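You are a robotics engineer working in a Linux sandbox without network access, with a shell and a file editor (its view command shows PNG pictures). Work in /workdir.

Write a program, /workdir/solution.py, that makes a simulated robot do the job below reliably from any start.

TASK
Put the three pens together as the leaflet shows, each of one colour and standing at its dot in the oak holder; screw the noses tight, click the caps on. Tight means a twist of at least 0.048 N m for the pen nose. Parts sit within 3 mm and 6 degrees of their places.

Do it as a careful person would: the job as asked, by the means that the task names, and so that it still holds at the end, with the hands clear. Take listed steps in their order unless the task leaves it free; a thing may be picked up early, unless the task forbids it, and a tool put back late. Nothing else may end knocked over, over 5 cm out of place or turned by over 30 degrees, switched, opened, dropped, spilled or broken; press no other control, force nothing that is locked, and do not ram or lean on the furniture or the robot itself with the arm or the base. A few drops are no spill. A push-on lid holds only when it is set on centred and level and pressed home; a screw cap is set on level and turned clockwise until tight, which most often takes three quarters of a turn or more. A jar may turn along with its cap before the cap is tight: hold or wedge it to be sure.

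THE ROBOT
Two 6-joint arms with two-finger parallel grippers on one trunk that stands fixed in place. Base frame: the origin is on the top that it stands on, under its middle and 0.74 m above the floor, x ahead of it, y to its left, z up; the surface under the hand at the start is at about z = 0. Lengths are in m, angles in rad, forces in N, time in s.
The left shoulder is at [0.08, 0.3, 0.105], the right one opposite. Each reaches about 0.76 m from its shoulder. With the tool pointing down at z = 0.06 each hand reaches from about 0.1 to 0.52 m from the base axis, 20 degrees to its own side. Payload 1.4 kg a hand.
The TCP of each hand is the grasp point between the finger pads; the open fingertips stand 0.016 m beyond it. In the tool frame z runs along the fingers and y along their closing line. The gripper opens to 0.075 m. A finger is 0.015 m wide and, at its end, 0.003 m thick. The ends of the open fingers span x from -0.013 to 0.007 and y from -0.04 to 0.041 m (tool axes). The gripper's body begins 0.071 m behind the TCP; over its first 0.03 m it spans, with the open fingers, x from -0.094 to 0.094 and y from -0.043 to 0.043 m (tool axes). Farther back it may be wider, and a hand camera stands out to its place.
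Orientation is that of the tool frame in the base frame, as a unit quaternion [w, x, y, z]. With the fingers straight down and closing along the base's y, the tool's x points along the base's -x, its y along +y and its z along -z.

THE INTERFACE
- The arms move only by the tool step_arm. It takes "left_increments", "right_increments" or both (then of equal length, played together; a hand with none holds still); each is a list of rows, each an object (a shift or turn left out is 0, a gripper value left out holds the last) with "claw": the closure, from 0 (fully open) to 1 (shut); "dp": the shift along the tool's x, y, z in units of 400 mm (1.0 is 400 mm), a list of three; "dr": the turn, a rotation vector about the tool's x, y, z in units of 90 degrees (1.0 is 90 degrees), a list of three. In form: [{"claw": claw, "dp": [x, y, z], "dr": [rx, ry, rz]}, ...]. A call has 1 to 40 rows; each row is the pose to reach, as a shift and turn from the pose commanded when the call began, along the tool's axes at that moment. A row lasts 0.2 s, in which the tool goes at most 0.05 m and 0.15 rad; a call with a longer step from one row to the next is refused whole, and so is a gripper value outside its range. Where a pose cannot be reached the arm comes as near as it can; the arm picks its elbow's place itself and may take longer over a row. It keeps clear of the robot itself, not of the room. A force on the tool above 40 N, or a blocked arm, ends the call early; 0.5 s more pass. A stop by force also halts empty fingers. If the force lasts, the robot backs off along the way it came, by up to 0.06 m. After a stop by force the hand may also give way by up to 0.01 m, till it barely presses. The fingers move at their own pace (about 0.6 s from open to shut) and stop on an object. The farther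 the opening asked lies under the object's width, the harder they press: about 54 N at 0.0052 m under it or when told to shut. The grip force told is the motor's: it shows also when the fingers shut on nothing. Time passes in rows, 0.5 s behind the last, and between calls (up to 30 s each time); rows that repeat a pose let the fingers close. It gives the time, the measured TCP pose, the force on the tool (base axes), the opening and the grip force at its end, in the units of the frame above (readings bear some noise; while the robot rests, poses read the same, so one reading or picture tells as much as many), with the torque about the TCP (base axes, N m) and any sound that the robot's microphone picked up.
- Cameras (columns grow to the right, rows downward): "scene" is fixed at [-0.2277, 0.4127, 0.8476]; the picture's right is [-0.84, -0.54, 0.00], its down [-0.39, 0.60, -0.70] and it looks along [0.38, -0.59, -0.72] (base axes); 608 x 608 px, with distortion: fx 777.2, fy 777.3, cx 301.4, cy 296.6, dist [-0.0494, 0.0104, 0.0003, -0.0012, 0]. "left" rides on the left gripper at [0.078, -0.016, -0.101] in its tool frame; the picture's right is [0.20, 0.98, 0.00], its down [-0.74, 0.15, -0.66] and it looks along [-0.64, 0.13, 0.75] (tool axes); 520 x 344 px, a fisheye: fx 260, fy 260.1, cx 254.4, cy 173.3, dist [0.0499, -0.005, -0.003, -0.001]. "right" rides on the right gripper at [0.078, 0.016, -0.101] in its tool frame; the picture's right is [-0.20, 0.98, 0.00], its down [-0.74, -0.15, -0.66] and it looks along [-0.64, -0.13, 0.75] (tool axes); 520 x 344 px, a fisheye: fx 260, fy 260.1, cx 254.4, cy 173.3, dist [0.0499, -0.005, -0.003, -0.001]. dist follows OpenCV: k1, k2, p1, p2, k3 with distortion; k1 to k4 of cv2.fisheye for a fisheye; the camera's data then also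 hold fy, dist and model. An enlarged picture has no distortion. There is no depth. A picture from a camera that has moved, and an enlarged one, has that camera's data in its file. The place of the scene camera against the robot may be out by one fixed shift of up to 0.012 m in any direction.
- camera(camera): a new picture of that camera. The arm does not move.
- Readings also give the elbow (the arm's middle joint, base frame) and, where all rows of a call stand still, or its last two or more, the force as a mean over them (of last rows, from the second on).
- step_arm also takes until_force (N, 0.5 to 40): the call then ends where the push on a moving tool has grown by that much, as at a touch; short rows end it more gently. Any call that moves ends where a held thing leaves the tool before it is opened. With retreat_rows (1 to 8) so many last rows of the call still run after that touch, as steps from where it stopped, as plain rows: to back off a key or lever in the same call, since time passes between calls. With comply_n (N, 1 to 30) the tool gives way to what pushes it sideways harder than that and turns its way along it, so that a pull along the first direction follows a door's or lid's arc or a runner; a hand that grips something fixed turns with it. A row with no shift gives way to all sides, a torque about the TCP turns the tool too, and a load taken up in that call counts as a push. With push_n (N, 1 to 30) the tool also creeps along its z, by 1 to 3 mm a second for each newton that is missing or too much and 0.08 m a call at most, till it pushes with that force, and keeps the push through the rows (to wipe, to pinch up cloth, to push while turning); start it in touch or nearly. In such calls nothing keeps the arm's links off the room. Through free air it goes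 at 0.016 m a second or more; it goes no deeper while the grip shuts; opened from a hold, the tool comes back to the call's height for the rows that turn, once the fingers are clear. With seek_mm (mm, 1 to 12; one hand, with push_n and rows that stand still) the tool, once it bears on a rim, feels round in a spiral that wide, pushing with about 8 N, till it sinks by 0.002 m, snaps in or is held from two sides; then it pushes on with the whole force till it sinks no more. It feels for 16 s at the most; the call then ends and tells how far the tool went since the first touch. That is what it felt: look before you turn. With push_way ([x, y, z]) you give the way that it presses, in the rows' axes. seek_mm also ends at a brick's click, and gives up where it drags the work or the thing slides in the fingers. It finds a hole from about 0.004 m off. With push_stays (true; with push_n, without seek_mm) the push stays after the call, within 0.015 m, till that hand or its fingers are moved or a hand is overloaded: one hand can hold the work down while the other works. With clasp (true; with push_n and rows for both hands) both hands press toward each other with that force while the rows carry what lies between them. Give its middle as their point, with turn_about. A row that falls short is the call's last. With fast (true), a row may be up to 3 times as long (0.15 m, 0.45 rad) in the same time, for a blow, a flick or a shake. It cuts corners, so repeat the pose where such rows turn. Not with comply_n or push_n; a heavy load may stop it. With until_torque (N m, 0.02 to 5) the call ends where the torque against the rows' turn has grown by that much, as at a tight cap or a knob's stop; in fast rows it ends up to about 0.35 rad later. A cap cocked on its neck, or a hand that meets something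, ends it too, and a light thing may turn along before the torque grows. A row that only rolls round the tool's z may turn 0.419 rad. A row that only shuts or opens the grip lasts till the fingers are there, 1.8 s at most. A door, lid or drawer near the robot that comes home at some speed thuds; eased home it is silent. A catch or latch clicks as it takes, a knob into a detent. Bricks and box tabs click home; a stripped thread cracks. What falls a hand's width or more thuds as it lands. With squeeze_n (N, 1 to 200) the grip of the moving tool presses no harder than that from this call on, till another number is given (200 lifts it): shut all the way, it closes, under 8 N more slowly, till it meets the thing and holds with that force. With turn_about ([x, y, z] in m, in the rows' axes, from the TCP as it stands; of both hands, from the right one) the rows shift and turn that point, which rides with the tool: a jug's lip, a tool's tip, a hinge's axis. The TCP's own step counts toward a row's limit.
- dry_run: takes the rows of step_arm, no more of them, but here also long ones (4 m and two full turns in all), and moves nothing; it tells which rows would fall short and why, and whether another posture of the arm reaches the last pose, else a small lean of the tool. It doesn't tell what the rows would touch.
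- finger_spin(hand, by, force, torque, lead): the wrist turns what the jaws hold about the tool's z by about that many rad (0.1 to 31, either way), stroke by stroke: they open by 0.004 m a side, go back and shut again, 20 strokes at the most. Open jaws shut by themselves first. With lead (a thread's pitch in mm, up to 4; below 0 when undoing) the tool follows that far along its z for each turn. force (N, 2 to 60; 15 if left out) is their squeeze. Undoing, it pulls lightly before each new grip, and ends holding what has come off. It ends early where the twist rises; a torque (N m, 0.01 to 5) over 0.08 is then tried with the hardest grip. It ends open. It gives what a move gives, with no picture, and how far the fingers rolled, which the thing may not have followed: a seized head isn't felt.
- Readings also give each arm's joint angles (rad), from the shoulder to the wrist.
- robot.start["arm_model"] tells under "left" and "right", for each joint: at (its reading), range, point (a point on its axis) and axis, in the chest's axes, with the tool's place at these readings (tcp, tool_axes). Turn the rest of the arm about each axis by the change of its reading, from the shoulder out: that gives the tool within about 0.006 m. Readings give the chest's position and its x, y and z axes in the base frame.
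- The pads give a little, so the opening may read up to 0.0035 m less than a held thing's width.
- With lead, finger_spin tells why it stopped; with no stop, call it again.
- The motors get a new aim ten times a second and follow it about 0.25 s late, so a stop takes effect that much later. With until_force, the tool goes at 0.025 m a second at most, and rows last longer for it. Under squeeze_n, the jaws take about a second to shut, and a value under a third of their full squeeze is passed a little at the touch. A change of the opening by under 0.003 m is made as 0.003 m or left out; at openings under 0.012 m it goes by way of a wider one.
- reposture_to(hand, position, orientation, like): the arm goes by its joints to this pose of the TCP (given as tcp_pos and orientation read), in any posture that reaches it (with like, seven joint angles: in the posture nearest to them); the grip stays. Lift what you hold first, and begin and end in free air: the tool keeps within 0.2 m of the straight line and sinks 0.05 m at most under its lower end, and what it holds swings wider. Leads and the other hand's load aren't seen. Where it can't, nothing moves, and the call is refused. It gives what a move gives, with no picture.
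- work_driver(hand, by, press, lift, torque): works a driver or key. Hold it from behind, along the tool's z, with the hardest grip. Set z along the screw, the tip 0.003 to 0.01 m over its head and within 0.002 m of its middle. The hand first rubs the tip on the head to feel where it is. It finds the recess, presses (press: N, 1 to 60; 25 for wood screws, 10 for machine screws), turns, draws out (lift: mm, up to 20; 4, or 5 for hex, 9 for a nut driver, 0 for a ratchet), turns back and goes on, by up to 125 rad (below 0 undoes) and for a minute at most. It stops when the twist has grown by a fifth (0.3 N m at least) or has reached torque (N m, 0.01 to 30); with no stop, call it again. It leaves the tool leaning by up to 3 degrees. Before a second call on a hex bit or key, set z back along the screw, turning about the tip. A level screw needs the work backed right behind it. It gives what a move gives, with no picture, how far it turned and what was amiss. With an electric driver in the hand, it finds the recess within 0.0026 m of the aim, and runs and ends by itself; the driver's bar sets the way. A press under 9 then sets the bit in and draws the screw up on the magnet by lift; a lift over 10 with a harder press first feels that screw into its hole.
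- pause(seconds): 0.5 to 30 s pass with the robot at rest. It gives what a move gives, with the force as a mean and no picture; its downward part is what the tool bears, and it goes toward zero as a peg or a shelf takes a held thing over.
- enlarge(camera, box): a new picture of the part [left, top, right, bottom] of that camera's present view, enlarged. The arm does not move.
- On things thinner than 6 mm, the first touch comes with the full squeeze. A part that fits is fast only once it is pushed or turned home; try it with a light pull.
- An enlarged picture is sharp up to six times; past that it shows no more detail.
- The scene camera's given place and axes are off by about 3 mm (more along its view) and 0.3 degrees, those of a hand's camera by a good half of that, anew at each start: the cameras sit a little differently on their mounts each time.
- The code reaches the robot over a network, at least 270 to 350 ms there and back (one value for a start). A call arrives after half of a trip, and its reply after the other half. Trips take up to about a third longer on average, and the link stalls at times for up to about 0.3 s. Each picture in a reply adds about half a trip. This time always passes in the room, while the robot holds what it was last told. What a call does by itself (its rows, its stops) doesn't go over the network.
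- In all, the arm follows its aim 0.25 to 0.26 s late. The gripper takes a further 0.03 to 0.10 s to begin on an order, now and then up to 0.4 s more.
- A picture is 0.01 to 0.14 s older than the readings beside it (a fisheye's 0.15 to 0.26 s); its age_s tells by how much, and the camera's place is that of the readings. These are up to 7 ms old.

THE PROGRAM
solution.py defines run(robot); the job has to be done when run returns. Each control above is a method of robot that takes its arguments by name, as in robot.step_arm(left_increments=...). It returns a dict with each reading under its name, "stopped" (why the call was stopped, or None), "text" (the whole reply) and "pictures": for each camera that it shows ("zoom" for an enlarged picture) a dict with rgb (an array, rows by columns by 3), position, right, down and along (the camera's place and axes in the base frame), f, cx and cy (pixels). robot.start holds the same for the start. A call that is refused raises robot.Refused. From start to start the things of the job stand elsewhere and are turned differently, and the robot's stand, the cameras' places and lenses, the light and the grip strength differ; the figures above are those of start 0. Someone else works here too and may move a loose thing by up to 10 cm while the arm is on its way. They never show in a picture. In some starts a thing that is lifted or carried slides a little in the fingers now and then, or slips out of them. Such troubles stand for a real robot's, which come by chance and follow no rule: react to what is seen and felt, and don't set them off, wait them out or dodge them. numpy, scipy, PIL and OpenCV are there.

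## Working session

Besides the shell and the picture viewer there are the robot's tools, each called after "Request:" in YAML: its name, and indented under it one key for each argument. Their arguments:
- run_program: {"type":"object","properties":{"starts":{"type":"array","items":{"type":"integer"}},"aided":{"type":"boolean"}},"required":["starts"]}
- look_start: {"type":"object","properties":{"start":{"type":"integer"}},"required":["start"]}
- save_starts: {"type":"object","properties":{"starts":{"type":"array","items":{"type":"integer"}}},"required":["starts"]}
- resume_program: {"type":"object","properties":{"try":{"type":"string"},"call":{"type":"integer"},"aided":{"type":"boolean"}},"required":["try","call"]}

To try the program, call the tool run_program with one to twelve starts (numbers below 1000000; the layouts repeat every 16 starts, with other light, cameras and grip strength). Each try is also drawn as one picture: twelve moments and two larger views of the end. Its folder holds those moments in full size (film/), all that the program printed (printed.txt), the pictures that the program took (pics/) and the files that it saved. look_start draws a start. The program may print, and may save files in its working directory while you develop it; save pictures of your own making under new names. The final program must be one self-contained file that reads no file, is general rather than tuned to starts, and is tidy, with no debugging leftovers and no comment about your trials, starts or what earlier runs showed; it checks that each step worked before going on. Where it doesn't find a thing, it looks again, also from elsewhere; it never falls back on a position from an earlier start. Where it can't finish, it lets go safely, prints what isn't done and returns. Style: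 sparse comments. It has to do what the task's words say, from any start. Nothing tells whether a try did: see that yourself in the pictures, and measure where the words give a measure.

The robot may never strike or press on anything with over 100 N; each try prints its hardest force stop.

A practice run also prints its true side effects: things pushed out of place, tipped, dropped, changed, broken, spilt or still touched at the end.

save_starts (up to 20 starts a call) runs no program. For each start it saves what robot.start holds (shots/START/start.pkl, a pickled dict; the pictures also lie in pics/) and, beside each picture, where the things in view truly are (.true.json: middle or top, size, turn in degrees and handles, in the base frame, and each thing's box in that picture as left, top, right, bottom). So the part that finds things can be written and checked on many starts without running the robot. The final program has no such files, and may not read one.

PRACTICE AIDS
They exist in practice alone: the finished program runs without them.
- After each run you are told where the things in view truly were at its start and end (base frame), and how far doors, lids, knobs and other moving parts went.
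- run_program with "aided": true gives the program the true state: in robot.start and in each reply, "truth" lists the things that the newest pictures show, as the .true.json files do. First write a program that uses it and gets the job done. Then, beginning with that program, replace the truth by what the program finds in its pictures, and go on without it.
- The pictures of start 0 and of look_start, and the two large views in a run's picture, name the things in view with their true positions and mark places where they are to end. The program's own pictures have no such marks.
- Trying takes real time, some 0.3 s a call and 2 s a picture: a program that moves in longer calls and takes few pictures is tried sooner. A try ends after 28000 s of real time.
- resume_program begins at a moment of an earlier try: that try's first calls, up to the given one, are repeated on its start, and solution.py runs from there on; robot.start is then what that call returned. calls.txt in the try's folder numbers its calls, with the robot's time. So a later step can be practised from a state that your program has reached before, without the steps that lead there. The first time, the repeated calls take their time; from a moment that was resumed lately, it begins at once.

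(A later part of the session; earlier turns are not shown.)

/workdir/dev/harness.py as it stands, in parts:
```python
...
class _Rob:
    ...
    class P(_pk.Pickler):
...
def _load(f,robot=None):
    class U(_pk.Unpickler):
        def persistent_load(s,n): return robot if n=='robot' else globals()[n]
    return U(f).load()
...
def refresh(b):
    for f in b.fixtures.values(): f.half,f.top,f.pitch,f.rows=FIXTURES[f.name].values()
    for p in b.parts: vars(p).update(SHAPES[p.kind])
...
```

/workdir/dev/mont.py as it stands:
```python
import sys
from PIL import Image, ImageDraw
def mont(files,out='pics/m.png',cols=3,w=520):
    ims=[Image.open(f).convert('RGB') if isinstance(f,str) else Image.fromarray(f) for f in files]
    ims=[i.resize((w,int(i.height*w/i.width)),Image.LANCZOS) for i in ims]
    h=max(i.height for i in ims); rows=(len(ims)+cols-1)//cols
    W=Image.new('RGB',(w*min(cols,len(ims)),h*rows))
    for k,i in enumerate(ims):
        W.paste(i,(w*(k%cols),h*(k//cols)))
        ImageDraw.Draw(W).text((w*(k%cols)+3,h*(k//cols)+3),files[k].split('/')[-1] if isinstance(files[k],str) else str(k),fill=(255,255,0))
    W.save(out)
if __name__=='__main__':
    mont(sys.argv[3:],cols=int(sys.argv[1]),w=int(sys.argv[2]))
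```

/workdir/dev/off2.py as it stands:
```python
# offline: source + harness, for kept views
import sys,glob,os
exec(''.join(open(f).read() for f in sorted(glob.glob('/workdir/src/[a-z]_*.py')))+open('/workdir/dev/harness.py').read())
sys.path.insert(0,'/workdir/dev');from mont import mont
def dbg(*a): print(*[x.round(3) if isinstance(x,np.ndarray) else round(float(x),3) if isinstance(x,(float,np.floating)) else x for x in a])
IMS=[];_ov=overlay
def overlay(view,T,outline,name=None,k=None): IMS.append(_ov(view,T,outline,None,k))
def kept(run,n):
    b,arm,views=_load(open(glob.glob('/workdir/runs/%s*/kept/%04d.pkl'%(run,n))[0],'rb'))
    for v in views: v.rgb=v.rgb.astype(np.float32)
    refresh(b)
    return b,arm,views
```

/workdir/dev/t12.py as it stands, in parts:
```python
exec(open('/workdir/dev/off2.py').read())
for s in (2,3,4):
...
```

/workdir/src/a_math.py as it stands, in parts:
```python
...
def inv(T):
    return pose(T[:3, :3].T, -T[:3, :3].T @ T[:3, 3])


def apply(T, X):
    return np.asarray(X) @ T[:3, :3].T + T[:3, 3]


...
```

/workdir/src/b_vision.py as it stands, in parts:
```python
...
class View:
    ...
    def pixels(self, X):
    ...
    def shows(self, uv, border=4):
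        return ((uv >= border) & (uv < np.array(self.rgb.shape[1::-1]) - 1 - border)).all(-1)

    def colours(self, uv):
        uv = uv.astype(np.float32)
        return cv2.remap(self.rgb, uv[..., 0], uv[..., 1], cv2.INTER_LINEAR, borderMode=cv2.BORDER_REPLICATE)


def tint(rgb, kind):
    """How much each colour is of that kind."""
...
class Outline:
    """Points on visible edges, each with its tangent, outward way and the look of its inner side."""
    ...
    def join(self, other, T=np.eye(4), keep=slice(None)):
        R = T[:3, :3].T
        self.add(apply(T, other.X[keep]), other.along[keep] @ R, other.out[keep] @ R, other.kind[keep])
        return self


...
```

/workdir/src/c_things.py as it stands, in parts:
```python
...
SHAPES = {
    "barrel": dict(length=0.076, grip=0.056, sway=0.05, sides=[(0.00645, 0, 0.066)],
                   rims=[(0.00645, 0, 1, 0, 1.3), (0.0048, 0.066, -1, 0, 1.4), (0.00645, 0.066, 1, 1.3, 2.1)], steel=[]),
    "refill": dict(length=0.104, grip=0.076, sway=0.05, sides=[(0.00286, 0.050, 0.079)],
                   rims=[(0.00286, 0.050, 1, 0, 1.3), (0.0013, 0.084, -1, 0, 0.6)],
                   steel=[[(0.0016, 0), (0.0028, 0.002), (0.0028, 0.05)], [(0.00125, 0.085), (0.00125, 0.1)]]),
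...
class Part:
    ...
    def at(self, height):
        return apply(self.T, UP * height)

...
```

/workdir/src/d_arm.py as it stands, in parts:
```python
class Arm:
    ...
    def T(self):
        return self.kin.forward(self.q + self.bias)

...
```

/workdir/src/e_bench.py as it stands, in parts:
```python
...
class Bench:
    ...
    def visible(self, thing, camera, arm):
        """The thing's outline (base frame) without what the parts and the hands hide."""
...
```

Request:
run_program:
  starts: [28,29,30,31,32,33,34,35,36,37,38,39]

```text
start 28: the program ran to its end; ended at 173 s after 143 calls; force stops 0; side effects: none; picture: runs/049_start28/film.png
truly, at the start (base frame, m): pen barrel middle [0.217, 0.075, 0.043], turned -90.0 degrees; pen refill middle [0.153, 0.025, 0.057], turned -90.0 degrees; pen barrel middle [0.217, 0.025, 0.043], turned -90.0 degrees; pen refill middle [0.153, 0.075, 0.057], turned -90.0 degrees; pen barrel middle [0.217, 0.125, 0.043], turned -90.0 degrees; pen refill middle [0.153, 0.125, 0.057], turned -90.0 degrees; pen nose middle [0.153, -0.445, 0.03], turned -90.0 degrees; pen cap middle [0.218, -0.395, 0.042], turned -90.0 degrees; pen nose middle [0.153, -0.345, 0.03], turned -90.0 degrees; pen cap middle [0.218, -0.345, 0.042], turned -90.0 degrees; pen nose middle [0.153, -0.395, 0.03], turned -90.0 degrees; pen cap middle [0.218, -0.445, 0.042], turned -90.0 degrees; magazine file middle [0.475, -0.68, 0.155], turned -92.0 degrees; leaflet middle [0.453, -0.112, 0.133], turned -104.0 degrees
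truly, at the end (base frame, m): pen barrel middle [0.217, 0.075, 0.043], turned -90.0 degrees; pen refill middle [0.153, 0.025, 0.057], turned -90.0 degrees; pen barrel middle [0.217, 0.025, 0.043], turned -90.0 degrees; pen refill middle [0.153, 0.075, 0.057], turned -90.0 degrees; pen barrel middle [0.281, -0.24, 0.006], turned 86.0 degrees; pen refill middle [0.153, 0.125, 0.057], turned -90.0 degrees; pen nose middle [0.153, -0.445, 0.03], turned -90.0 degrees; pen cap middle [0.218, -0.395, 0.042], turned -90.0 degrees; pen nose middle [0.153, -0.345, 0.03], turned -90.0 degrees; pen cap middle [0.218, -0.345, 0.042], turned -90.0 degrees; pen nose middle [0.153, -0.395, 0.03], turned -90.0 degrees; pen cap middle [0.218, -0.445, 0.042], turned -90.0 degrees; leaflet middle [0.453, -0.112, 0.133], turned -104.0 degrees
Trouble with the green barrel: the green barrel does not show where it should
Trouble with the green barrel: the green barrel does not show where it should
Trouble with the green barrel: the green barrel does not show where it should
Trouble with the green barrel: the green barrel does not show where it should
Not done: green barrel, red barrel, blue barrel, green refill, red refill, blue refill, green nose, red nose, blue nose, green cap, red cap, blue cap
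The hands could not be taken further away: the right arm finds no free way

start 29: the program ran to its end; ended at 157 s after 127 calls; force stops 0; side effects: none; picture: runs/049_start29/film.png
truly, at the start (base frame, m): pen barrel middle [0.217, 0.075, 0.043], turned -90.0 degrees; pen refill middle [0.153, 0.025, 0.057], turned -90.0 degrees; pen barrel middle [0.217, 0.025, 0.043], turned -90.0 degrees; pen refill middle [0.153, 0.075, 0.057], turned -90.0 degrees; pen barrel middle [0.217, 0.125, 0.043], turned -90.0 degrees; pen refill middle [0.153, 0.125, 0.057], turned -90.0 degrees; pen nose middle [0.153, -0.445, 0.03], turned -90.0 degrees; pen cap middle [0.218, -0.395, 0.042], turned -90.0 degrees; pen nose middle [0.153, -0.345, 0.03], turned -90.0 degrees; pen cap middle [0.218, -0.345, 0.042], turned -90.0 degrees; pen nose middle [0.153, -0.395, 0.03], turned -90.0 degrees; pen cap middle [0.218, -0.445, 0.042], turned -90.0 degrees; magazine file middle [0.475, -0.68, 0.155], turned -92.0 degrees; leaflet middle [0.458, -0.135, 0.133], turned -86.0 degrees
truly, at the end (base frame, m): pen barrel middle [0.217, 0.075, 0.043], turned -90.0 degrees; pen refill middle [0.153, 0.025, 0.057], turned -90.0 degrees; pen barrel middle [0.217, 0.025, 0.043], turned -90.0 degrees; pen refill middle [0.153, 0.075, 0.057], turned -90.0 degrees; pen barrel middle [0.129, -0.271, 0.006], turned 162.0 degrees; pen refill middle [0.153, 0.125, 0.057], turned -90.0 degrees; pen nose middle [0.153, -0.445, 0.03], turned -90.0 degrees; pen cap middle [0.218, -0.395, 0.042], turned -90.0 degrees; pen nose middle [0.153, -0.345, 0.03], turned -90.0 degrees; pen cap middle [0.218, -0.345, 0.042], turned -90.0 degrees; pen nose middle [0.153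, -0.395, 0.03], turned -90.0 degrees; pen cap middle [0.218, -0.445, 0.042], turned -90.0 degrees; leaflet middle [0.458, -0.135, 0.133], turned -86.0 degrees
Trouble with the green barrel: the green barrel does not show where it should
Trouble with the green barrel: the green barrel does not show where it should
Trouble with the green barrel: the green barrel does not show where it should
Trouble with the green barrel: the green barrel does not show where it should
Not done: green barrel, red barrel, blue barrel, green refill, red refill, blue refill, green nose, red nose, blue nose, green cap, red cap, blue cap
The hands could not be taken further away: the right arm finds no free way

start 30: the program ran to its end; ended at 181 s after 126 calls; force stops 0; side effects: none; picture: runs/049_start30/film.png
truly, at the start (base frame, m): pen barrel middle [0.217, 0.075, 0.043], turned -90.0 degrees; pen refill middle [0.153, 0.025, 0.057], turned -90.0 degrees; pen barrel middle [0.217, 0.025, 0.043], turned -90.0 degrees; pen refill middle [0.153, 0.075, 0.057], turned -90.0 degrees; pen barrel middle [0.217, 0.125, 0.043], turned -90.0 degrees; pen refill middle [0.153, 0.125, 0.057], turned -90.0 degrees; pen nose middle [0.153, -0.445, 0.03], turned -90.0 degrees; pen cap middle [0.218, -0.395, 0.042], turned -90.0 degrees; pen nose middle [0.153, -0.345, 0.03], turned -90.0 degrees; pen cap middle [0.218, -0.345, 0.042], turned -90.0 degrees; pen nose middle [0.153, -0.395, 0.03], turned -90.0 degrees; pen cap middle [0.218, -0.445, 0.042], turned -90.0 degrees; leaflet middle [0.381, -0.283, 0.133], turned -96.0 degrees; magazine file middle [0.475, -0.68, 0.155], turned -92.0 degrees
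truly, at the end (base frame, m): pen barrel middle [0.217, 0.075, 0.043], turned -90.0 degrees; pen refill middle [0.153, 0.025, 0.057], turned -90.0 degrees; pen barrel middle [0.217, 0.025, 0.043], turned -90.0 degrees; pen refill middle [0.153, 0.075, 0.057], turned -90.0 degrees; pen barrel middle [0.295, 0.114, 0.006], turned -44.0 degrees; pen nose middle [0.153, -0.445, 0.03], turned -90.0 degrees; pen cap middle [0.218, -0.395, 0.042], turned -90.0 degrees; pen nose middle [0.153, -0.345, 0.03], turned -90.0 degrees; pen cap middle [0.218, -0.345, 0.042], turned -90.0 degrees; pen nose middle [0.153, -0.395, 0.03], turned -90.0 degrees; pen cap middle [0.218, -0.445, 0.042], turned -90.0 degrees; leaflet middle [0.381, -0.283, 0.133], turned -96.0 degrees; magazine file middle [0.475, -0.68, 0.155], turned -92.0 degrees
Trouble with the green barrel: the green barrel does not show where it should
Trouble with the green barrel: the green barrel does not show where it should
Trouble with the green barrel: the green barrel does not show where it should
Trouble with the green barrel: the green barrel does not show where it should
Not done: green barrel, red barrel, blue barrel, green refill, red refill, blue refill, green nose, red nose, blue nose, green cap, red cap, blue cap

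start 31: the program ran to its end; ended at 201 s after 132 calls; force stops 0; side effects: none; picture: runs/049_start31/film.png
truly, at the start (base frame, m): pen barrel middle [0.217, 0.075, 0.043], turned -90.0 degrees; pen refill middle [0.153, 0.025, 0.057], turned -90.0 degrees; pen barrel middle [0.217, 0.025, 0.043], turned -90.0 degrees; pen refill middle [0.153, 0.075, 0.057], turned -90.0 degrees; pen barrel middle [0.217, 0.125, 0.043], turned -90.0 degrees; pen refill middle [0.153, 0.125, 0.057], turned -90.0 degrees; pen nose middle [0.153, -0.445, 0.03], turned -90.0 degrees; pen cap middle [0.218, -0.395, 0.042], turned -90.0 degrees; pen nose middle [0.153, -0.345, 0.03], turned -90.0 degrees; pen cap middle [0.218, -0.345, 0.042], turned -90.0 degrees; pen nose middle [0.153, -0.395, 0.03], turned -90.0 degrees; pen cap middle [0.218, -0.445, 0.042], turned -90.0 degrees; magazine file middle [0.475, -0.68, 0.155], turned -92.0 degrees; leaflet middle [0.476, -0.234, 0.133], turned -87.0 degrees
truly, at the end (base frame, m): pen barrel middle [0.217, 0.075, 0.043], turned -90.0 degrees; pen refill middle [0.153, 0.025, 0.057], turned -90.0 degrees; pen barrel middle [0.217, 0.025, 0.043], turned -90.0 degrees; pen refill middle [0.153, 0.075, 0.057], turned -90.0 degrees; pen barrel middle [0.207, 0.177, 0.02], turned 176.0 degrees; pen refill middle [0.153, 0.125, 0.057], turned -90.0 degrees; pen nose middle [0.153, -0.445, 0.03], turned -90.0 degrees; pen cap middle [0.218, -0.395, 0.042], turned -90.0 degrees; pen nose middle [0.153, -0.345, 0.03], turned -90.0 degrees; pen cap middle [0.218, -0.345, 0.042], turned -90.0 degrees; pen nose middle [0.153, -0.395, 0.03], turned -90.0 degrees; pen cap middle [0.218, -0.445, 0.042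], turned -90.0 degrees; leaflet middle [0.476, -0.234, 0.133], turned -87.0 degrees; magazine file middle [0.475, -0.68, 0.155], turned -92.0 degrees
Trouble with the green barrel: the green barrel does not show where it should
Trouble with the green barrel: the green barrel does not show where it should
Trouble with the green barrel: the green barrel does not show where it should
Trouble with the green barrel: the green barrel does not show where it should
Not done: green barrel, red barrel, blue barrel, green refill, red refill, blue refill, green nose, red nose, blue nose, green cap, red cap, blue cap

start 32: the program ran to its end; ended at 213 s after 132 calls; force stops 0; side effects: none; picture: runs/049_start32/film.png
truly, at the start (base frame, m): pen barrel middle [0.217, 0.075, 0.043], turned -90.0 degrees; pen refill middle [0.153, 0.025, 0.057], turned -90.0 degrees; pen barrel middle [0.217, 0.025, 0.043], turned -90.0 degrees; pen refill middle [0.153, 0.075, 0.057], turned -90.0 degrees; pen barrel middle [0.217, 0.125, 0.043], turned -90.0 degrees; pen refill middle [0.153, 0.125, 0.057], turned -90.0 degrees; pen nose middle [0.153, -0.445, 0.03], turned -90.0 degrees; pen cap middle [0.218, -0.395, 0.042], turned -90.0 degrees; pen nose middle [0.153, -0.345, 0.03], turned -90.0 degrees; pen cap middle [0.218, -0.345, 0.042], turned -90.0 degrees; pen nose middle [0.153, -0.395, 0.03], turned -90.0 degrees; pen cap middle [0.218, -0.445, 0.042], turned -90.0 degrees; magazine file middle [0.475, -0.68, 0.155], turned -92.0 degrees; leaflet middle [0.341, -0.048, 0.133], turned -89.0 degrees
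truly, at the end (base frame, m): pen barrel middle [0.217, 0.075, 0.043], turned -91.0 degrees; pen refill middle [0.153, 0.025, 0.057], turned -90.0 degrees; pen barrel middle [0.217, 0.025, 0.043], turned -90.0 degrees; pen refill middle [0.153, 0.075, 0.057], turned -90.0 degrees; pen barrel middle [0.225, 0.092, 0.034], turned -164.0 degrees; pen refill middle [0.153, 0.125, 0.057], turned -90.0 degrees; pen nose middle [0.153, -0.445, 0.03], turned -90.0 degrees; pen cap middle [0.218, -0.395, 0.042], turned -90.0 degrees; pen nose middle [0.153, -0.345, 0.03], turned -90.0 degrees; pen cap middle [0.218, -0.345, 0.042], turned -90.0 degrees; pen nose middle [0.153, -0.395, 0.03], turned -90.0 degrees; pen cap middle [0.218, -0.445, 0.042], turned -90.0 degrees; leaflet middle [0.341, -0.048, 0.133], turned -89.0 degrees; magazine file middle [0.475, -0.68, 0.155], turned -92.0 degrees
Trouble with the green barrel: the green barrel does not show where it should
Trouble with the green barrel: the green barrel does not show where it should
Trouble with the green barrel: the green barrel does not show where it should
Trouble with the green barrel: the green barrel does not show where it should
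Not done: green barrel, red barrel, blue barrel, green refill, red refill, blue refill, green nose, red nose, blue nose, green cap, red cap, blue cap

start 33: the program ran to its end; ended at 194 s after 126 calls; force stops 0; side effects: none; picture: runs/049_start33/film.png
truly, at the start (base frame, m): pen barrel middle [0.217, 0.075, 0.043], turned -90.0 degrees; pen refill middle [0.153, 0.025, 0.057], turned -90.0 degrees; pen barrel middle [0.217, 0.025, 0.043], turned -90.0 degrees; pen refill middle [0.153, 0.075, 0.057], turned -90.0 degrees; pen barrel middle [0.217, 0.125, 0.043], turned -90.0 degrees; pen refill middle [0.153, 0.125, 0.057], turned -90.0 degrees; pen nose middle [0.153, -0.445, 0.03], turned -90.0 degrees; pen cap middle [0.218, -0.395, 0.042], turned -90.0 degrees; pen nose middle [0.153, -0.345, 0.03], turned -90.0 degrees; pen cap middle [0.218, -0.345, 0.042], turned -90.0 degrees; pen nose middle [0.153, -0.395, 0.03], turned -90.0 degrees; pen cap middle [0.218, -0.445, 0.042], turned -90.0 degrees; magazine file middle [0.475, -0.68, 0.155], turned -92.0 degrees; leaflet middle [0.419, -0.21, 0.133], turned -88.0 degrees
truly, at the end (base frame, m): pen barrel middle [0.217, 0.075, 0.043], turned -90.0 degrees; pen refill middle [0.153, 0.025, 0.057], turned -90.0 degrees; pen barrel middle [0.217, 0.025, 0.043], turned -90.0 degrees; pen refill middle [0.153, 0.075, 0.057], turned -90.0 degrees; pen barrel middle [0.216, 0.124, 0.043], turned -92.0 degrees; pen refill middle [0.153, 0.125, 0.057], turned -90.0 degrees; pen nose middle [0.153, -0.445, 0.03], turned -90.0 degrees; pen cap middle [0.218, -0.395, 0.042], turned -90.0 degrees; pen nose middle [0.153, -0.345, 0.03], turned -90.0 degrees; pen cap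 middle [0.218, -0.345, 0.042], turned -90.0 degrees; pen nose middle [0.153, -0.395, 0.03], turned -90.0 degrees; pen cap middle [0.218, -0.445, 0.042], turned -90.0 degrees; leaflet middle [0.419, -0.21, 0.133], turned -88.0 degrees; magazine file middle [0.475, -0.68, 0.155], turned -92.0 degrees
Trouble with the green barrel: the green barrel does not show where it should
Trouble with the green barrel: the green barrel does not show where it should
Trouble with the green barrel: the green barrel does not show where it should
Trouble with the green barrel: the green barrel does not show where it should
Not done: green barrel, red barrel, blue barrel, green refill, red refill, blue refill, green nose, red nose, blue nose, green cap, red cap, blue cap

start 34: the program ran to its end; ended at 180 s after 124 calls; force stops 0; side effects: none; picture: runs/049_start34/film.png
truly, at the start (base frame, m): pen barrel middle [0.217, 0.075, 0.043], turned -90.0 degrees; pen refill middle [0.153, 0.025, 0.057], turned -90.0 degrees; pen barrel middle [0.217, 0.025, 0.043], turned -90.0 degrees; pen refill middle [0.153, 0.075, 0.057], turned -90.0 degrees; pen barrel middle [0.217, 0.125, 0.043], turned -90.0 degrees; pen refill middle [0.153, 0.125, 0.057], turned -90.0 degrees; pen nose middle [0.153, -0.445, 0.03], turned -90.0 degrees; pen cap middle [0.218, -0.395, 0.042], turned -90.0 degrees; pen nose middle [0.153, -0.345, 0.03], turned -90.0 degrees; pen cap middle [0.218, -0.345, 0.042], turned -90.0 degrees; pen nose middle [0.153, -0.395, 0.03], turned -90.0 degrees; pen cap middle [0.218, -0.445, 0.042], turned -90.0 degrees; leaflet middle [0.392, -0.194, 0.133], turned -101.0 degrees; magazine file middle [0.475, -0.68, 0.155], turned -92.0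 degrees
truly, at the end (base frame, m): pen barrel middle [0.217, 0.075, 0.043], turned -90.0 degrees; pen refill middle [0.153, 0.025, 0.057], turned -90.0 degrees; pen barrel middle [0.217, 0.025, 0.043], turned -90.0 degrees; pen refill middle [0.153, 0.075, 0.057], turned -90.0 degrees; pen barrel middle [0.217, 0.125, 0.043], turned -109.0 degrees; pen refill middle [0.153, 0.125, 0.057], turned -90.0 degrees; pen nose middle [0.153, -0.445, 0.03], turned -90.0 degrees; pen cap middle [0.218, -0.395, 0.042], turned -90.0 degrees; pen nose middle [0.153, -0.345, 0.03], turned -90.0 degrees; pen cap middle [0.218, -0.345, 0.042], turned -90.0 degrees; pen nose middle [0.153, -0.395, 0.03], turned -90.0 degrees; pen cap middle [0.218, -0.445, 0.042], turned -90.0 degrees; leaflet middle [0.392, -0.194, 0.133], turned -101.0 degrees
Trouble with the green barrel: the green barrel does not show where it should
Trouble with the green barrel: the green barrel does not show where it should
Trouble with the green barrel: the green barrel does not show where it should
Trouble with the green barrel: the green barrel does not show where it should
Not done: green barrel, red barrel, blue barrel, green refill, red refill, blue refill, green nose, red nose, blue nose, green cap, red cap, blue cap

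start 35: the program ran to its end; ended at 191 s after 123 calls; force stops 0; side effects: none; picture: runs/049_start35/film.png
truly, at the start (base frame, m): pen barrel middle [0.217, 0.075, 0.043], turned -90.0 degrees; pen refill middle [0.153, 0.025, 0.057], turned -90.0 degrees; pen barrel middle [0.217, 0.025, 0.043], turned -90.0 degrees; pen refill middle [0.153, 0.075, 0.057], turned -90.0 degrees; pen barrel middle [0.217, 0.125, 0.043], turned -90.0 degrees; pen refill middle [0.153, 0.125, 0.057], turned -90.0 degrees; pen nose middle [0.153, -0.445, 0.03], turned -90.0 degrees; pen cap middle [0.218, -0.395, 0.042], turned -90.0 degrees; pen nose middle [0.153, -0.345, 0.03], turned -90.0 degrees; pen cap middle [0.218, -0.345, 0.042], turned -90.0 degrees; pen nose middle [0.153, -0.395, 0.03], turned -90.0 degrees; pen cap middle [0.218, -0.445, 0.042], turned -90.0 degrees; magazine file middle [0.475, -0.68, 0.155], turned -92.0 degrees; leaflet middle [0.426, -0.152, 0.133], turned -77.0 degrees
truly, at the end (base frame, m): pen barrel middle [0.217, 0.075, 0.043], turned -90.0 degrees; pen refill middle [0.153, 0.025, 0.057], turned -90.0 degrees; pen barrel middle [0.217, 0.025, 0.043], turned -90.0 degrees; pen refill middle [0.153, 0.075, 0.057], turned -90.0 degrees; pen barrel middle [0.213, 0.131, 0.066], turned -91.0 degrees; pen refill middle [0.153, 0.125, 0.057], turned -90.0 degrees; pen nose middle [0.153, -0.445, 0.03], turned -90.0 degrees; pen cap middle [0.218, -0.395, 0.042], turned -90.0 degrees; pen nose middle [0.153, -0.345, 0.03], turned -90.0 degrees; pen cap middle [0.218, -0.345, 0.042], turned -90.0 degrees; pen nose middle [0.153, -0.395, 0.03], turned -90.0 degrees; pen cap middle [0.218, -0.445, 0.042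], turned -90.0 degrees; leaflet middle [0.426, -0.152, 0.133], turned -77.0 degrees; magazine file middle [0.475, -0.68, 0.155], turned -92.0 degrees
Trouble with the green barrel: the green barrel does not show where it should
Trouble with the green barrel: the green barrel does not show where it should
Trouble with the green barrel: the green barrel does not show where it should
Trouble with the green barrel: the green barrel does not show where it should
Not done: green barrel, red barrel, blue barrel, green refill, red refill, blue refill, green nose, red nose, blue nose, green cap, red cap, blue cap

start 36: the program ran to its end; ended at 193 s after 125 calls; force stops 0; side effects: none; picture: runs/049_start36/film.png
truly, at the start (base frame, m): pen barrel middle [0.217, 0.075, 0.043], turned -90.0 degrees; pen refill middle [0.153, 0.025, 0.057], turned -90.0 degrees; pen barrel middle [0.217, 0.025, 0.043], turned -90.0 degrees; pen refill middle [0.153, 0.075, 0.057], turned -90.0 degrees; pen barrel middle [0.217, 0.125, 0.043], turned -90.0 degrees; pen refill middle [0.153, 0.125, 0.057], turned -90.0 degrees; pen nose middle [0.153, -0.445, 0.03], turned -90.0 degrees; pen cap middle [0.218, -0.395, 0.042], turned -90.0 degrees; pen nose middle [0.153, -0.345, 0.03], turned -90.0 degrees; pen cap middle [0.218, -0.345, 0.042], turned -90.0 degrees; pen nose middle [0.153, -0.395, 0.03], turned -90.0 degrees; pen cap middle [0.218, -0.445, 0.042], turned -90.0 degrees; magazine file middle [0.475, -0.68, 0.155], turned -92.0 degrees; leaflet middle [0.428, -0.13, 0.133], turned -107.0 degrees
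truly, at the end (base frame, m): pen barrel middle [0.217, 0.075, 0.043], turned -90.0 degrees; pen refill middle [0.153, 0.025, 0.057], turned -90.0 degrees; pen barrel middle [0.217, 0.025, 0.043], turned -90.0 degrees; pen refill middle [0.153, 0.075, 0.057], turned -90.0 degrees; pen barrel middle [0.217, 0.125, 0.043], turned -68.0 degrees; pen refill middle [0.153, 0.125, 0.057], turned -90.0 degrees; pen nose middle [0.153, -0.445, 0.03], turned -90.0 degrees; pen cap middle [0.218, -0.395, 0.042], turned -90.0 degrees; pen nose middle [0.153, -0.345, 0.03], turned -90.0 degrees; pen cap middle [0.218, -0.345, 0.042], turned -90.0 degrees; pen nose middle [0.153, -0.395, 0.03], turned -90.0 degrees; pen cap middle [0.218, -0.445, 0.042], turned -90.0 degrees; leaflet middle [0.428, -0.13, 0.133], turned -107.0 degrees
Trouble with the green barrel: the green barrel does not show where it should
Trouble with the green barrel: the green barrel does not show where it should
Trouble with the green barrel: the green barrel does not show where it should
Trouble with the green barrel: the green barrel does not show where it should
Not done: green barrel, red barrel, blue barrel, green refill, red refill, blue refill, green nose, red nose, blue nose, green cap, red cap, blue cap

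start 37: the program ran to its end; ended at 190 s after 121 calls; force stops 0; side effects: none; picture: runs/049_start37/film.png
truly, at the start (base frame, m): pen barrel middle [0.217, 0.075, 0.043], turned -90.0 degrees; pen refill middle [0.153, 0.025, 0.057], turned -90.0 degrees; pen barrel middle [0.217, 0.025, 0.043], turned -90.0 degrees; pen refill middle [0.153, 0.075, 0.057], turned -90.0 degrees; pen barrel middle [0.217, 0.125, 0.043], turned -90.0 degrees; pen refill middle [0.153, 0.125, 0.057], turned -90.0 degrees; pen nose middle [0.153, -0.445, 0.03], turned -90.0 degrees; pen cap middle [0.218, -0.395, 0.042], turned -90.0 degrees; pen nose middle [0.153, -0.345, 0.03], turned -90.0 degrees; pen cap middle [0.218, -0.345, 0.042], turned -90.0 degrees; pen nose middle [0.153, -0.395, 0.03], turned -90.0 degrees; pen cap middle [0.218, -0.445, 0.042], turned -90.0 degrees; magazine file middle [0.475, -0.68, 0.155], turned -92.0 degrees; leaflet middle [0.427, -0.257, 0.133], turned -97.0 degrees
truly, at the end (base frame, m): pen barrel middle [0.217, 0.075, 0.043], turned -90.0 degrees; pen refill middle [0.153, 0.025, 0.057], turned -90.0 degrees; pen barrel middle [0.217, 0.025, 0.043], turned -90.0 degrees; pen refill middle [0.153, 0.075, 0.057], turned -90.0 degrees; pen barrel middle [0.218, 0.124, 0.043], turned -93.0 degrees; pen refill middle [0.153, 0.125, 0.057], turned -90.0 degrees; pen nose middle [0.153, -0.445, 0.03], turned -90.0 degrees; pen cap middle [0.218, -0.395, 0.042], turned -90.0 degrees; pen nose middle [0.153, -0.345, 0.03], turned -90.0 degrees; pen cap middle [0.218, -0.345, 0.042], turned -90.0 degrees; pen nose middle [0.153, -0.395, 0.03], turned -90.0 degrees; pen cap middle [0.218, -0.445, 0.042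], turned -90.0 degrees; leaflet middle [0.427, -0.257, 0.133], turned -97.0 degrees
Trouble with the green barrel: the green barrel does not show where it should
Trouble with the green barrel: the green barrel does not show where it should
Trouble with the green barrel: the green barrel does not show where it should
Trouble with the green barrel: the green barrel does not show where it should
Not done: green barrel, red barrel, blue barrel, green refill, red refill, blue refill, green nose, red nose, blue nose, green cap, red cap, blue cap

start 38: the program ran to its end; ended at 582 s after 415 calls; force stops 0; side effects: none; picture: runs/049_start38/film.png
truly, at the start (base frame, m): pen barrel middle [0.217, 0.075, 0.043], turned -90.0 degrees; pen refill middle [0.153, 0.025, 0.057], turned -90.0 degrees; pen barrel middle [0.217, 0.025, 0.043], turned -90.0 degrees; pen refill middle [0.153, 0.075, 0.057], turned -90.0 degrees; pen barrel middle [0.217, 0.125, 0.043], turned -90.0 degrees; pen refill middle [0.153, 0.125, 0.057], turned -90.0 degrees; pen nose middle [0.153, -0.445, 0.03], turned -90.0 degrees; pen cap middle [0.218, -0.395, 0.042], turned -90.0 degrees; pen nose middle [0.153, -0.345, 0.03], turned -90.0 degrees; pen cap middle [0.218, -0.345, 0.042], turned -90.0 degrees; pen nose middle [0.153, -0.395, 0.03], turned -90.0 degrees; pen cap middle [0.218, -0.445, 0.042], turned -90.0 degrees; leaflet middle [0.433, -0.062, 0.133], turned -93.0 degrees; magazine file middle [0.475, -0.68, 0.155], turned -92.0 degrees
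truly, at the end (base frame, m): pen barrel middle [0.193, -0.095, 0.044], turned -120.0 degrees; pen refill middle [0.153, 0.025, 0.057], turned -90.0 degrees; pen barrel middle [0.193, -0.16, 0.044], turned -107.0 degrees; pen refill middle [0.153, 0.075, 0.057], turned -90.0 degrees; pen barrel middle [0.193, -0.225, 0.044], turned 128.0 degrees; pen refill middle [0.167, 0.197, 0.003], turned -50.0 degrees; pen nose middle [0.153, -0.445, 0.03], turned -90.0 degrees; pen cap middle [0.218, -0.395, 0.042], turned -90.0 degrees; pen nose middle [0.153, -0.345, 0.03], turned -90.0 degrees; pen cap middle [0.218, -0.345, 0.042], turned -90.0 degrees; pen nose middle [0.153, -0.395, 0.03], turned -90.0 degrees; pen cap middle [0.218, -0.445, 0.042], turned -90.0 degrees; leaflet middle [0.433, -0.062, 0.133], turned -93.0 degrees; magazine file middle [0.475, -0.68, 0.155], turned -92.0 degrees
Trouble with the green barrel: the green barrel does not show where it should
Trouble with the green barrel: the green barrel does not show where it should
Trouble with the green barrel: the green barrel does not show where it should
Trouble with the blue barrel: the blue barrel does not show where it should
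Trouble with the blue barrel: the blue barrel does not show where it should
Trouble with the blue barrel: the blue barrel does not show where it should
Trouble with the green refill: the green barrel does not show where it should
Trouble with the green refill: the green barrel does not show where it should
Trouble with the green refill: the green barrel does not show where it should
Trouble with the green refill: the green barrel does not show where it should
Not done: green refill, red refill, blue refill, green nose, red nose, blue nose, green cap, red cap, blue cap

start 39: the program ran to its end; ended at 185 s after 126 calls; force stops 0; side effects: none; picture: runs/049_start39/film.png
truly, at the start (base frame, m): pen barrel middle [0.217, 0.075, 0.043], turned -90.0 degrees; pen refill middle [0.153, 0.025, 0.057], turned -90.0 degrees; pen barrel middle [0.217, 0.025, 0.043], turned -90.0 degrees; pen refill middle [0.153, 0.075, 0.057], turned -90.0 degrees; pen barrel middle [0.217, 0.125, 0.043], turned -90.0 degrees; pen refill middle [0.153, 0.125, 0.057], turned -90.0 degrees; pen nose middle [0.153, -0.445, 0.03], turned -90.0 degrees; pen cap middle [0.218, -0.395, 0.042], turned -90.0 degrees; pen nose middle [0.153, -0.345, 0.03], turned -90.0 degrees; pen cap middle [0.218, -0.345, 0.042], turned -90.0 degrees; pen nose middle [0.153, -0.395, 0.03], turned -90.0 degrees; pen cap middle [0.218, -0.445, 0.042], turned -90.0 degrees; magazine file middle [0.475, -0.68, 0.155], turned -92.0 degrees; leaflet middle [0.443, -0.219, 0.133], turned -101.0 degrees
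truly, at the end (base frame, m): pen barrel middle [0.217, 0.075, 0.043], turned -90.0 degrees; pen refill middle [0.153, 0.025, 0.057], turned -90.0 degrees; pen barrel middle [0.217, 0.025, 0.043], turned -90.0 degrees; pen refill middle [0.153, 0.075, 0.057], turned -90.0 degrees; pen barrel middle [0.162, 0.186, 0.006], turned 159.0 degrees; pen refill middle [0.153, 0.125, 0.057], turned -90.0 degrees; pen nose middle [0.153, -0.445, 0.03], turned -90.0 degrees; pen cap middle [0.218, -0.395, 0.042], turned -90.0 degrees; pen nose middle [0.153, -0.345, 0.03], turned -90.0 degrees; pen cap middle [0.218, -0.345, 0.042], turned -90.0 degrees; pen nose middle [0.153, -0.395, 0.03], turned -90.0 degrees; pen cap middle [0.218, -0.445, 0.042], turned -90.0 degrees; leaflet middle [0.443, -0.219, 0.133], turned -101.0 degrees; magazine file middle [0.475, -0.68, 0.155], turned -92.0 degrees
Trouble with the green barrel: the green barrel does not show where it should
Trouble with the green barrel: the green barrel does not show where it should
Trouble with the green barrel: the green barrel does not show where it should
Trouble with the green barrel: the green barrel does not show where it should
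Not done: green barrel, red barrel, blue barrel, green refill, red refill, blue refill, green nose, red nose, blue nose, green cap, red cap, blue cap
```

```bash
cd /workdir; grep -h "sight " runs/049*/dbg.txt | awk '{print $3,$4,$5,$(NF-1)}' | sort | awk '{k=$1" "$2" "$3; a[k]=a[k]" "substr($4,1,4)} END{for(k in a) print k, substr(a[k],1,260)}'; tail -22 runs/049_start39/dbg.txt | cut -c1-170;  tail -6 runs/049_start28/dbg.txt | cut -c1-250
```

```text
right blue barrel  0.35 0.43 0.48 0.53 0.55 0.57 0.59 0.62
right green barrel  0.0 0.05 0.05 0.10 0.10 0.13 0.14 0.15 0.15 0.17 0.17 0.18 0.20 0.20 0.20 0.21 0.23 0.25 0.25 0.25 0.26 0.27 0.28 0.28 0.29 0.29 0.30 0.30 0.31 0.31 0.31 0.32 0.32 0.33 0.33 0.33 0.34 0.34 0.35 0.38 0.38 0.38 0.4 0.40 0.41 0.41 0.43 0.46 0.46 0.5 0.52 0.53 0.
left blue barrel  0.98 1.0 1.0 1.0 1.0 1.0 1.0 1.0 1.0
left green barrel  0.41 0.63 0.64 0.65 0.65 0.66 0.66 0.66 0.67 0.67 0.67 0.67 0.67 0.69 0.69 0.69 0.70 0.71 0.72 0.73 0.74 0.74 0.75 0.75 0.75 0.75 0.76 0.77 0.78 0.78 0.78 0.78 0.81 0.81 0.83 0.83 0.85 0.85 0.86 0.86 0.87 0.87 0.88 0.88 0.89 0.89 0.90 0.91 0.92 0.94 0.94 0.94
right red barrel  1.0 1.0 1.0 1.0
left red barrel  0.76 0.79 0.81 0.83 0.88
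93|117| travel right [ 0.19 -0.22  0.1 ] cost 0.007 7 top 0.129
95|122|   look right holder False 1.0 121 [-0.3   0.11 -0.1   0.01  0.08  0.1 ]
99|122| choice left 0.228 -79.993 [155.4  -20.71 145.  ] 0.008
100|122| travel left [ 0.16 -0.02  0.14] cost 0.004 4 top 0.147
102|126|   look left holder False 0.992 246 [-0.34  0.17  0.73 -0.29 -0.01  0.18]
102|126|     settled 0 [-0.29  0.42  3.85]
103|126|   look right holder False 1.0 121 [-0.01  0.03 -0.02 -0.   -0.    0.02]
105|126|   look left holder False 0.988 245 [-0.07  0.03 -0.02 -0.01  0.01  0.02]
106|126|     sight right green barrel 0.426 26 [ 0.52 -7.08] lean 0.021 col 0.051 39
106|126|     sight left green barrel 0.882 67 [1.68 0.58] lean -0.425 col 0.722 54
106|126| TROUBLE the green barrel does not show where it should
111|137| travel left [0.22 0.34 0.17] cost 0.031 31 top 0.207
113|145| travel right [0.21 0.13 0.17] cost 0.034 34 top 0.204
115|154|   look right barrel rack True 0.74 154 [ 1.71 -6.84  7.01 -1.56 -0.62  0.1 ]
115|154|   look AGAIN 0.877 178 [ 1.95 -7.13  1.76 -1.48  0.37 -0.75]
116|162| lower 0.045 [  0.7   -1.68 -10.84] F [4.4 8.3 2.6]
117|162|   look right barrel rack True 0.809 271 [ 0.96  1.52 -0.09 -0.33  0.18 -0.06]
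118|164| lower 0.034 [-0.16 -3.53 -6.38] F [4.1 8.8 4.3]
119|164|   look right barrel rack False 0.821 275 [ 0.06 -0.02  0.2  -0.03 -0.09  0.12]
120|169| lower 0.005 [ 0.16 -2.92 21.4 ] F [ 1.3  3.1 11.3]
124|174| travel right [ 0.22 -0.34  0.17] cost 0.04 40 top 0.271
126|185| real time 121.134 cpu 13.481
129|153|     sight left green barrel 0.911 72 [ 0.28 -0.07] lean -0.369 col 0.982 57
129|153| TROUBLE the green barrel does not show where it should
133|160| travel left [0.22 0.33 0.17] cost 0.028 28 top 0.215
142|168| costs [0.04, 0.05, 0.05, 0.05, 0.05, 0.05, 0.05, 0.05, 0.05, 0.05, 0.05, 0.05, 0.05, 0.05, 0.05, 0.06, 0.06, 0.06, 0.06]
143|173|   <step_arm> ['heard: thud']
143|173| real time 119.99 cpu 14.486
```

```bash
cd /workdir; python3 dev/mont.py 4 390 $(for s in 28 33 38 39; do ls runs/049_start$s/ov_*rbarrel.jpg | head -1; done) $(for s in 28 33 38 39; do ls runs/049_start$s/ov_*lbarrel.jpg | head -1; done)
```

```text
(no output)
```

View /workdir/pics/m.png

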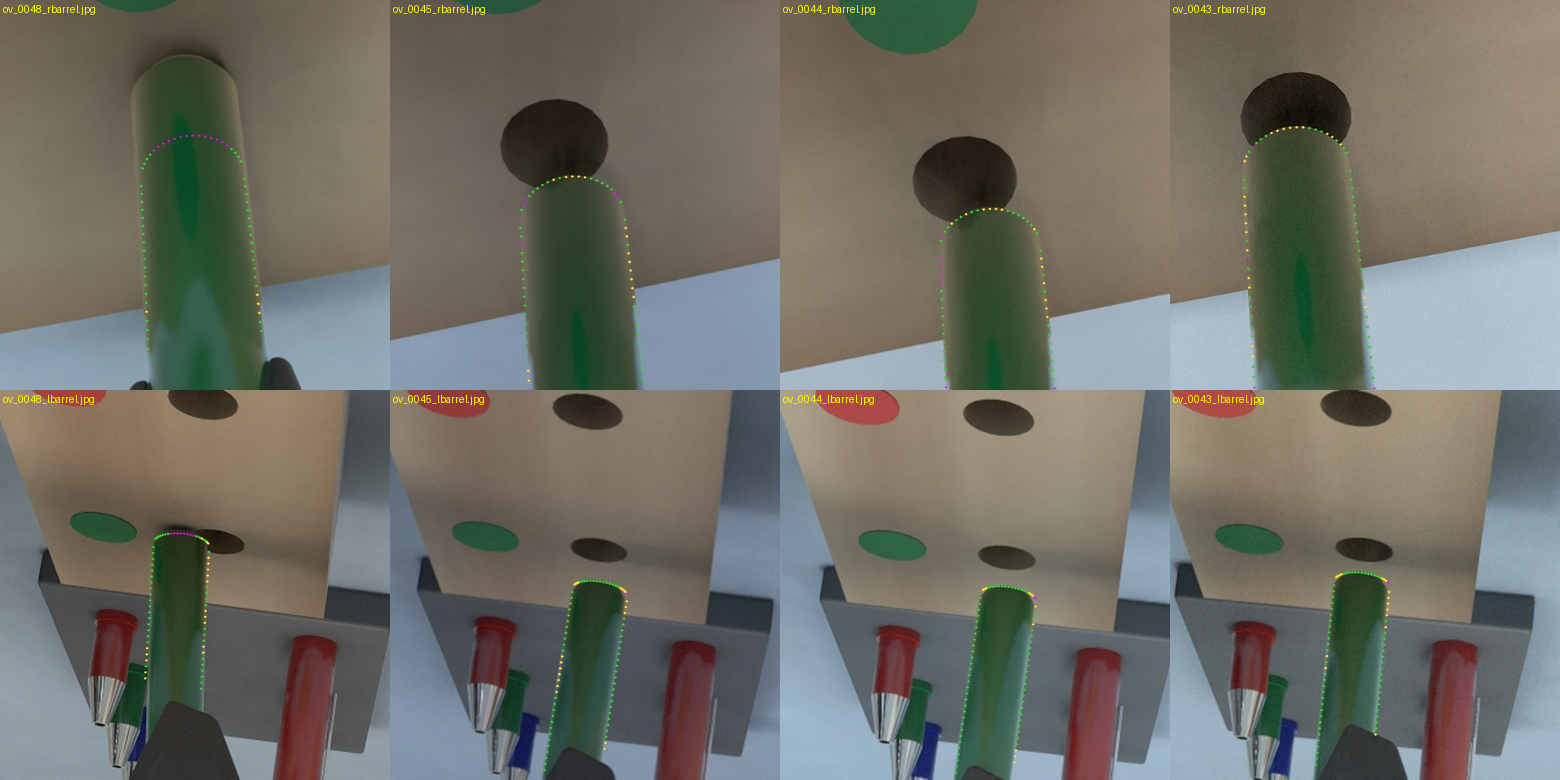

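```bash
cd /workdir; cat > /tmp/t.py <<'E'
exec(open('/workdir/dev/off2.py').read())
import multiprocessing as mp
def dbg(*a): pass
def overlay(*a,**k): pass
def one(f):
    b,arm,views=_load(open(f,'rb'))
    for v in views: v.rgb=v.rgb.astype(np.float32)
    refresh(b)
    view=views[-1];out=[]
    camera=arm.T@arm.mount
    things=[b.held] if b.held else []
    for p in b.parts:
        if p.fixture is b.holder and p is not b.held and p.shown[1]>0:
            ref=b.held.at(0) if b.held else None
            if ref is not None and np.linalg.norm((p.at(0)-ref)[:2])<0.02 and (p.kind,b.held.kind) in(('barrel','refill'),('refill','nose'),('barrel','nose'),('nose','cap')): things.append(p)
    if not b.held:
        c=[p for p in b.parts if p.fixture is b.holder]
        k=max(list(SHAPES).index(p.kind) for p in c)
        c=[p for p in c if p.kind==list(SHAPES)[k]]
        things=[min(c,key=lambda p:np.linalg.norm(view.pixels(apply(inv(camera),p.at(np.mean(p.band))))-view.c))]
    for part in things:
        o=b.visible(part,camera,arm)
        o=Outline().join(o,keep=view.shows(view.pixels(apply(inv(camera),o.X)),10))
        sides=(o.kind==part.colour)&(o.along[:,2]>0.95)
        if not sides.any(): continue
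        r=[]
        for fr in (0.5,0.75,1):
            t=tint(view.colours(view.pixels(apply(inv(camera),(o.X-fr*part.radius*o.out)[sides]))[None]),part.colour)
            r+=[np.median(t)]
        out.append((arm.side,part.kind,part.colour,'held' if part is b.held else 'tgt' if b.held else 'chk',sides.sum(),*r,f))
    return out
fs=sorted(glob.glob('/workdir/runs/048*/kept/*.pkl'));fs=[f for f in fs if 'start21' not in f]
with mp.Pool(8) as P: R=sum(P.map(one,fs),[])
import collections
D=collections.defaultdict(list)
for r in R: D[r[0],r[1],r[3],r[2]].append(r[4:8])
for k in sorted(D):
    a=np.array(D[k]);print(*k,len(a),'n',a[:,0].min(),'min',a[:,1:].min(0).round(2),'p10',np.percentile(a[:,1:],10,axis=0).round(2),'med',np.median(a[:,1:],0).round(2))
E
nproc; time python3 /tmp/t.py
```

```text
2
left barrel chk green 33 n 23.0 min [-0.37 -0.42 -0.37] p10 [-0.19 -0.31 -0.3 ] med [ 0.11  0.07 -0.02]
left barrel held blue 55 n 51.0 min [0.21 0.24 0.24] p10 [0.23 0.26 0.29] med [0.27 0.31 0.31]
left barrel held green 52 n 52.0 min [0.08 0.19 0.19] p10 [0.09 0.21 0.22] med [0.14 0.24 0.24]
left barrel held red 30 n 49.0 min [0.1  0.28 0.3 ] p10 [0.15 0.3  0.31] med [0.18 0.32 0.33]
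left barrel tgt blue 138 n 3.0 min [0.21 0.17 0.08] p10 [0.24 0.26 0.28] med [0.28 0.32 0.34]
left barrel tgt green 136 n 2.0 min [ 0.04 -0.03 -0.02] p10 [0.08 0.09 0.02] med [0.14 0.18 0.19]
left barrel tgt red 164 n 2.0 min [ 0.09 -0.03 -0.05] p10 [ 0.13  0.13 -0.04] med [0.18 0.24 0.26]
left cap chk blue 2 n 72.0 min [0.36 0.39 0.44] p10 [0.36 0.39 0.44] med [0.37 0.4  0.45]
left cap chk green 11 n 59.0 min [0.18 0.23 0.24] p10 [0.26 0.23 0.25] med [0.28 0.25 0.27]
left cap chk red 20 n 36.0 min [-0.19 -0.46 -0.53] p10 [ 0.11 -0.41 -0.51] med [0.35 0.33 0.39]
left cap held blue 26 n 31.0 min [0.28 0.23 0.29] p10 [0.39 0.27 0.29] med [0.46 0.33 0.34]
left cap held green 27 n 6.0 min [0.2  0.14 0.16] p10 [0.2  0.15 0.17] med [0.25 0.24 0.21]
left cap held red 22 n 29.0 min [0.19 0.16 0.23] p10 [0.19 0.18 0.24] med [0.23 0.22 0.27]
left nose chk green 29 n 16.0 min [ 0.09 -0.05 -0.05] p10 [ 0.18 -0.01 -0.03] med [0.28 0.22 0.15]
left nose chk red 4 n 32.0 min [0.25 0.31 0.23] p10 [0.26 0.31 0.24] med [0.3  0.32 0.25]
left nose held blue 91 n 3.0 min [0.07 0.05 0.05] p10 [0.27 0.24 0.06] med [0.37 0.31 0.32]
left nose held green 99 n 1.0 min [ 0.07  0.   -0.04] p10 [0.13 0.07 0.04] med [0.19 0.13 0.2 ]
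left nose held red 109 n 3.0 min [0.08 0.07 0.01] p10 [0.18 0.11 0.11] med [0.34 0.25 0.24]
left nose tgt blue 26 n 16.0 min [0.29 0.3  0.31] p10 [0.31 0.33 0.33] med [0.34 0.35 0.37]
left nose tgt green 27 n 8.0 min [0.09 0.11 0.12] p10 [0.23 0.12 0.13] med [0.29 0.18 0.17]
left nose tgt red 22 n 8.0 min [0.23 0.17 0.15] p10 [0.28 0.21 0.2 ] med [0.36 0.27 0.24]
left refill chk green 33 n 5.0 min [-0.1  -0.08  0.01] p10 [-0.07 -0.04  0.17] med [0.12 0.27 0.28]
left refill tgt blue 26 n 10.0 min [0.   0.2  0.18] p10 [0.14 0.36 0.39] med [0.4  0.41 0.42]
left refill tgt green 24 n 10.0 min [0.06 0.1  0.15] p10 [0.1  0.16 0.23] med [0.24 0.26 0.27]
left refill tgt red 23 n 10.0 min [0.25 0.29 0.32] p10 [0.27 0.31 0.33] med [0.32 0.34 0.37]
right barrel held blue 55 n 25.0 min [0.13 0.26 0.28] p10 [0.21 0.28 0.32] med [0.28 0.35 0.39]
right barrel held green 52 n 31.0 min [0.12 0.24 0.27] p10 [0.16 0.25 0.29] med [0.18 0.27 0.33]
right barrel held red 30 n 37.0 min [0.25 0.34 0.37] p10 [0.29 0.36 0.39] med [0.3  0.38 0.42]
right barrel tgt blue 138 n 50.0 min [0.05 0.06 0.07] p10 [0.11 0.12 0.13] med [0.15 0.19 0.2 ]
right barrel tgt green 136 n 50.0 min [0.05 0.07 0.1 ] p10 [0.08 0.12 0.13] med [0.13 0.16 0.18]
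right barrel tgt red 164 n 50.0 min [0.14 0.18 0.19] p10 [0.2  0.24 0.25] med [0.24 0.28 0.29]
right cap held blue 26 n 21.0 min [0.24 0.26 0.27] p10 [0.26 0.27 0.28] med [0.28 0.31 0.32]
right cap held green 26 n 18.0 min [0.07 0.08 0.05] p10 [0.11 0.14 0.15] med [0.15 0.24 0.18]
right cap held red 22 n 19.0 min [0.12 0.07 0.08] p10 [0.15 0.11 0.13] med [0.19 0.17 0.18]
right nose held green 3 n 4.0 min [-0.04 -0.06 -0.08] p10 [-0.03 -0.04 -0.05] med [-0.   -0.    0.05]
right nose tgt blue 26 n 16.0 min [0.03 0.03 0.03] p10 [0.05 0.05 0.05] med [0.08 0.08 0.08]
right nose tgt green 27 n 16.0 min [-0.09 -0.07 -0.09] p10 [-0.05 -0.06 -0.09] med [-0.03 -0.04 -0.06]
right nose tgt red 22 n 16.0 min [-0.11 -0.12 -0.14] p10 [-0.1  -0.07 -0.12] med [0.09 0.08 0.06]
right refill tgt blue 26 n 10.0 min [0.34 0.36 0.36] p10 [0.36 0.37 0.38] med [0.4  0.41 0.41]
right refill tgt green 24 n 10.0 min [0.17 0.2  0.22] p10 [0.18 0.21 0.24] med [0.23 0.26 0.28]
right refill tgt red 23 n 10.0 min [0.27 0.24 0.24] p10 [0.29 0.29 0.28] med [0.34 0.36 0.35]
real	0m10.666s
user	0m14.768s
sys	0m1.575s
```

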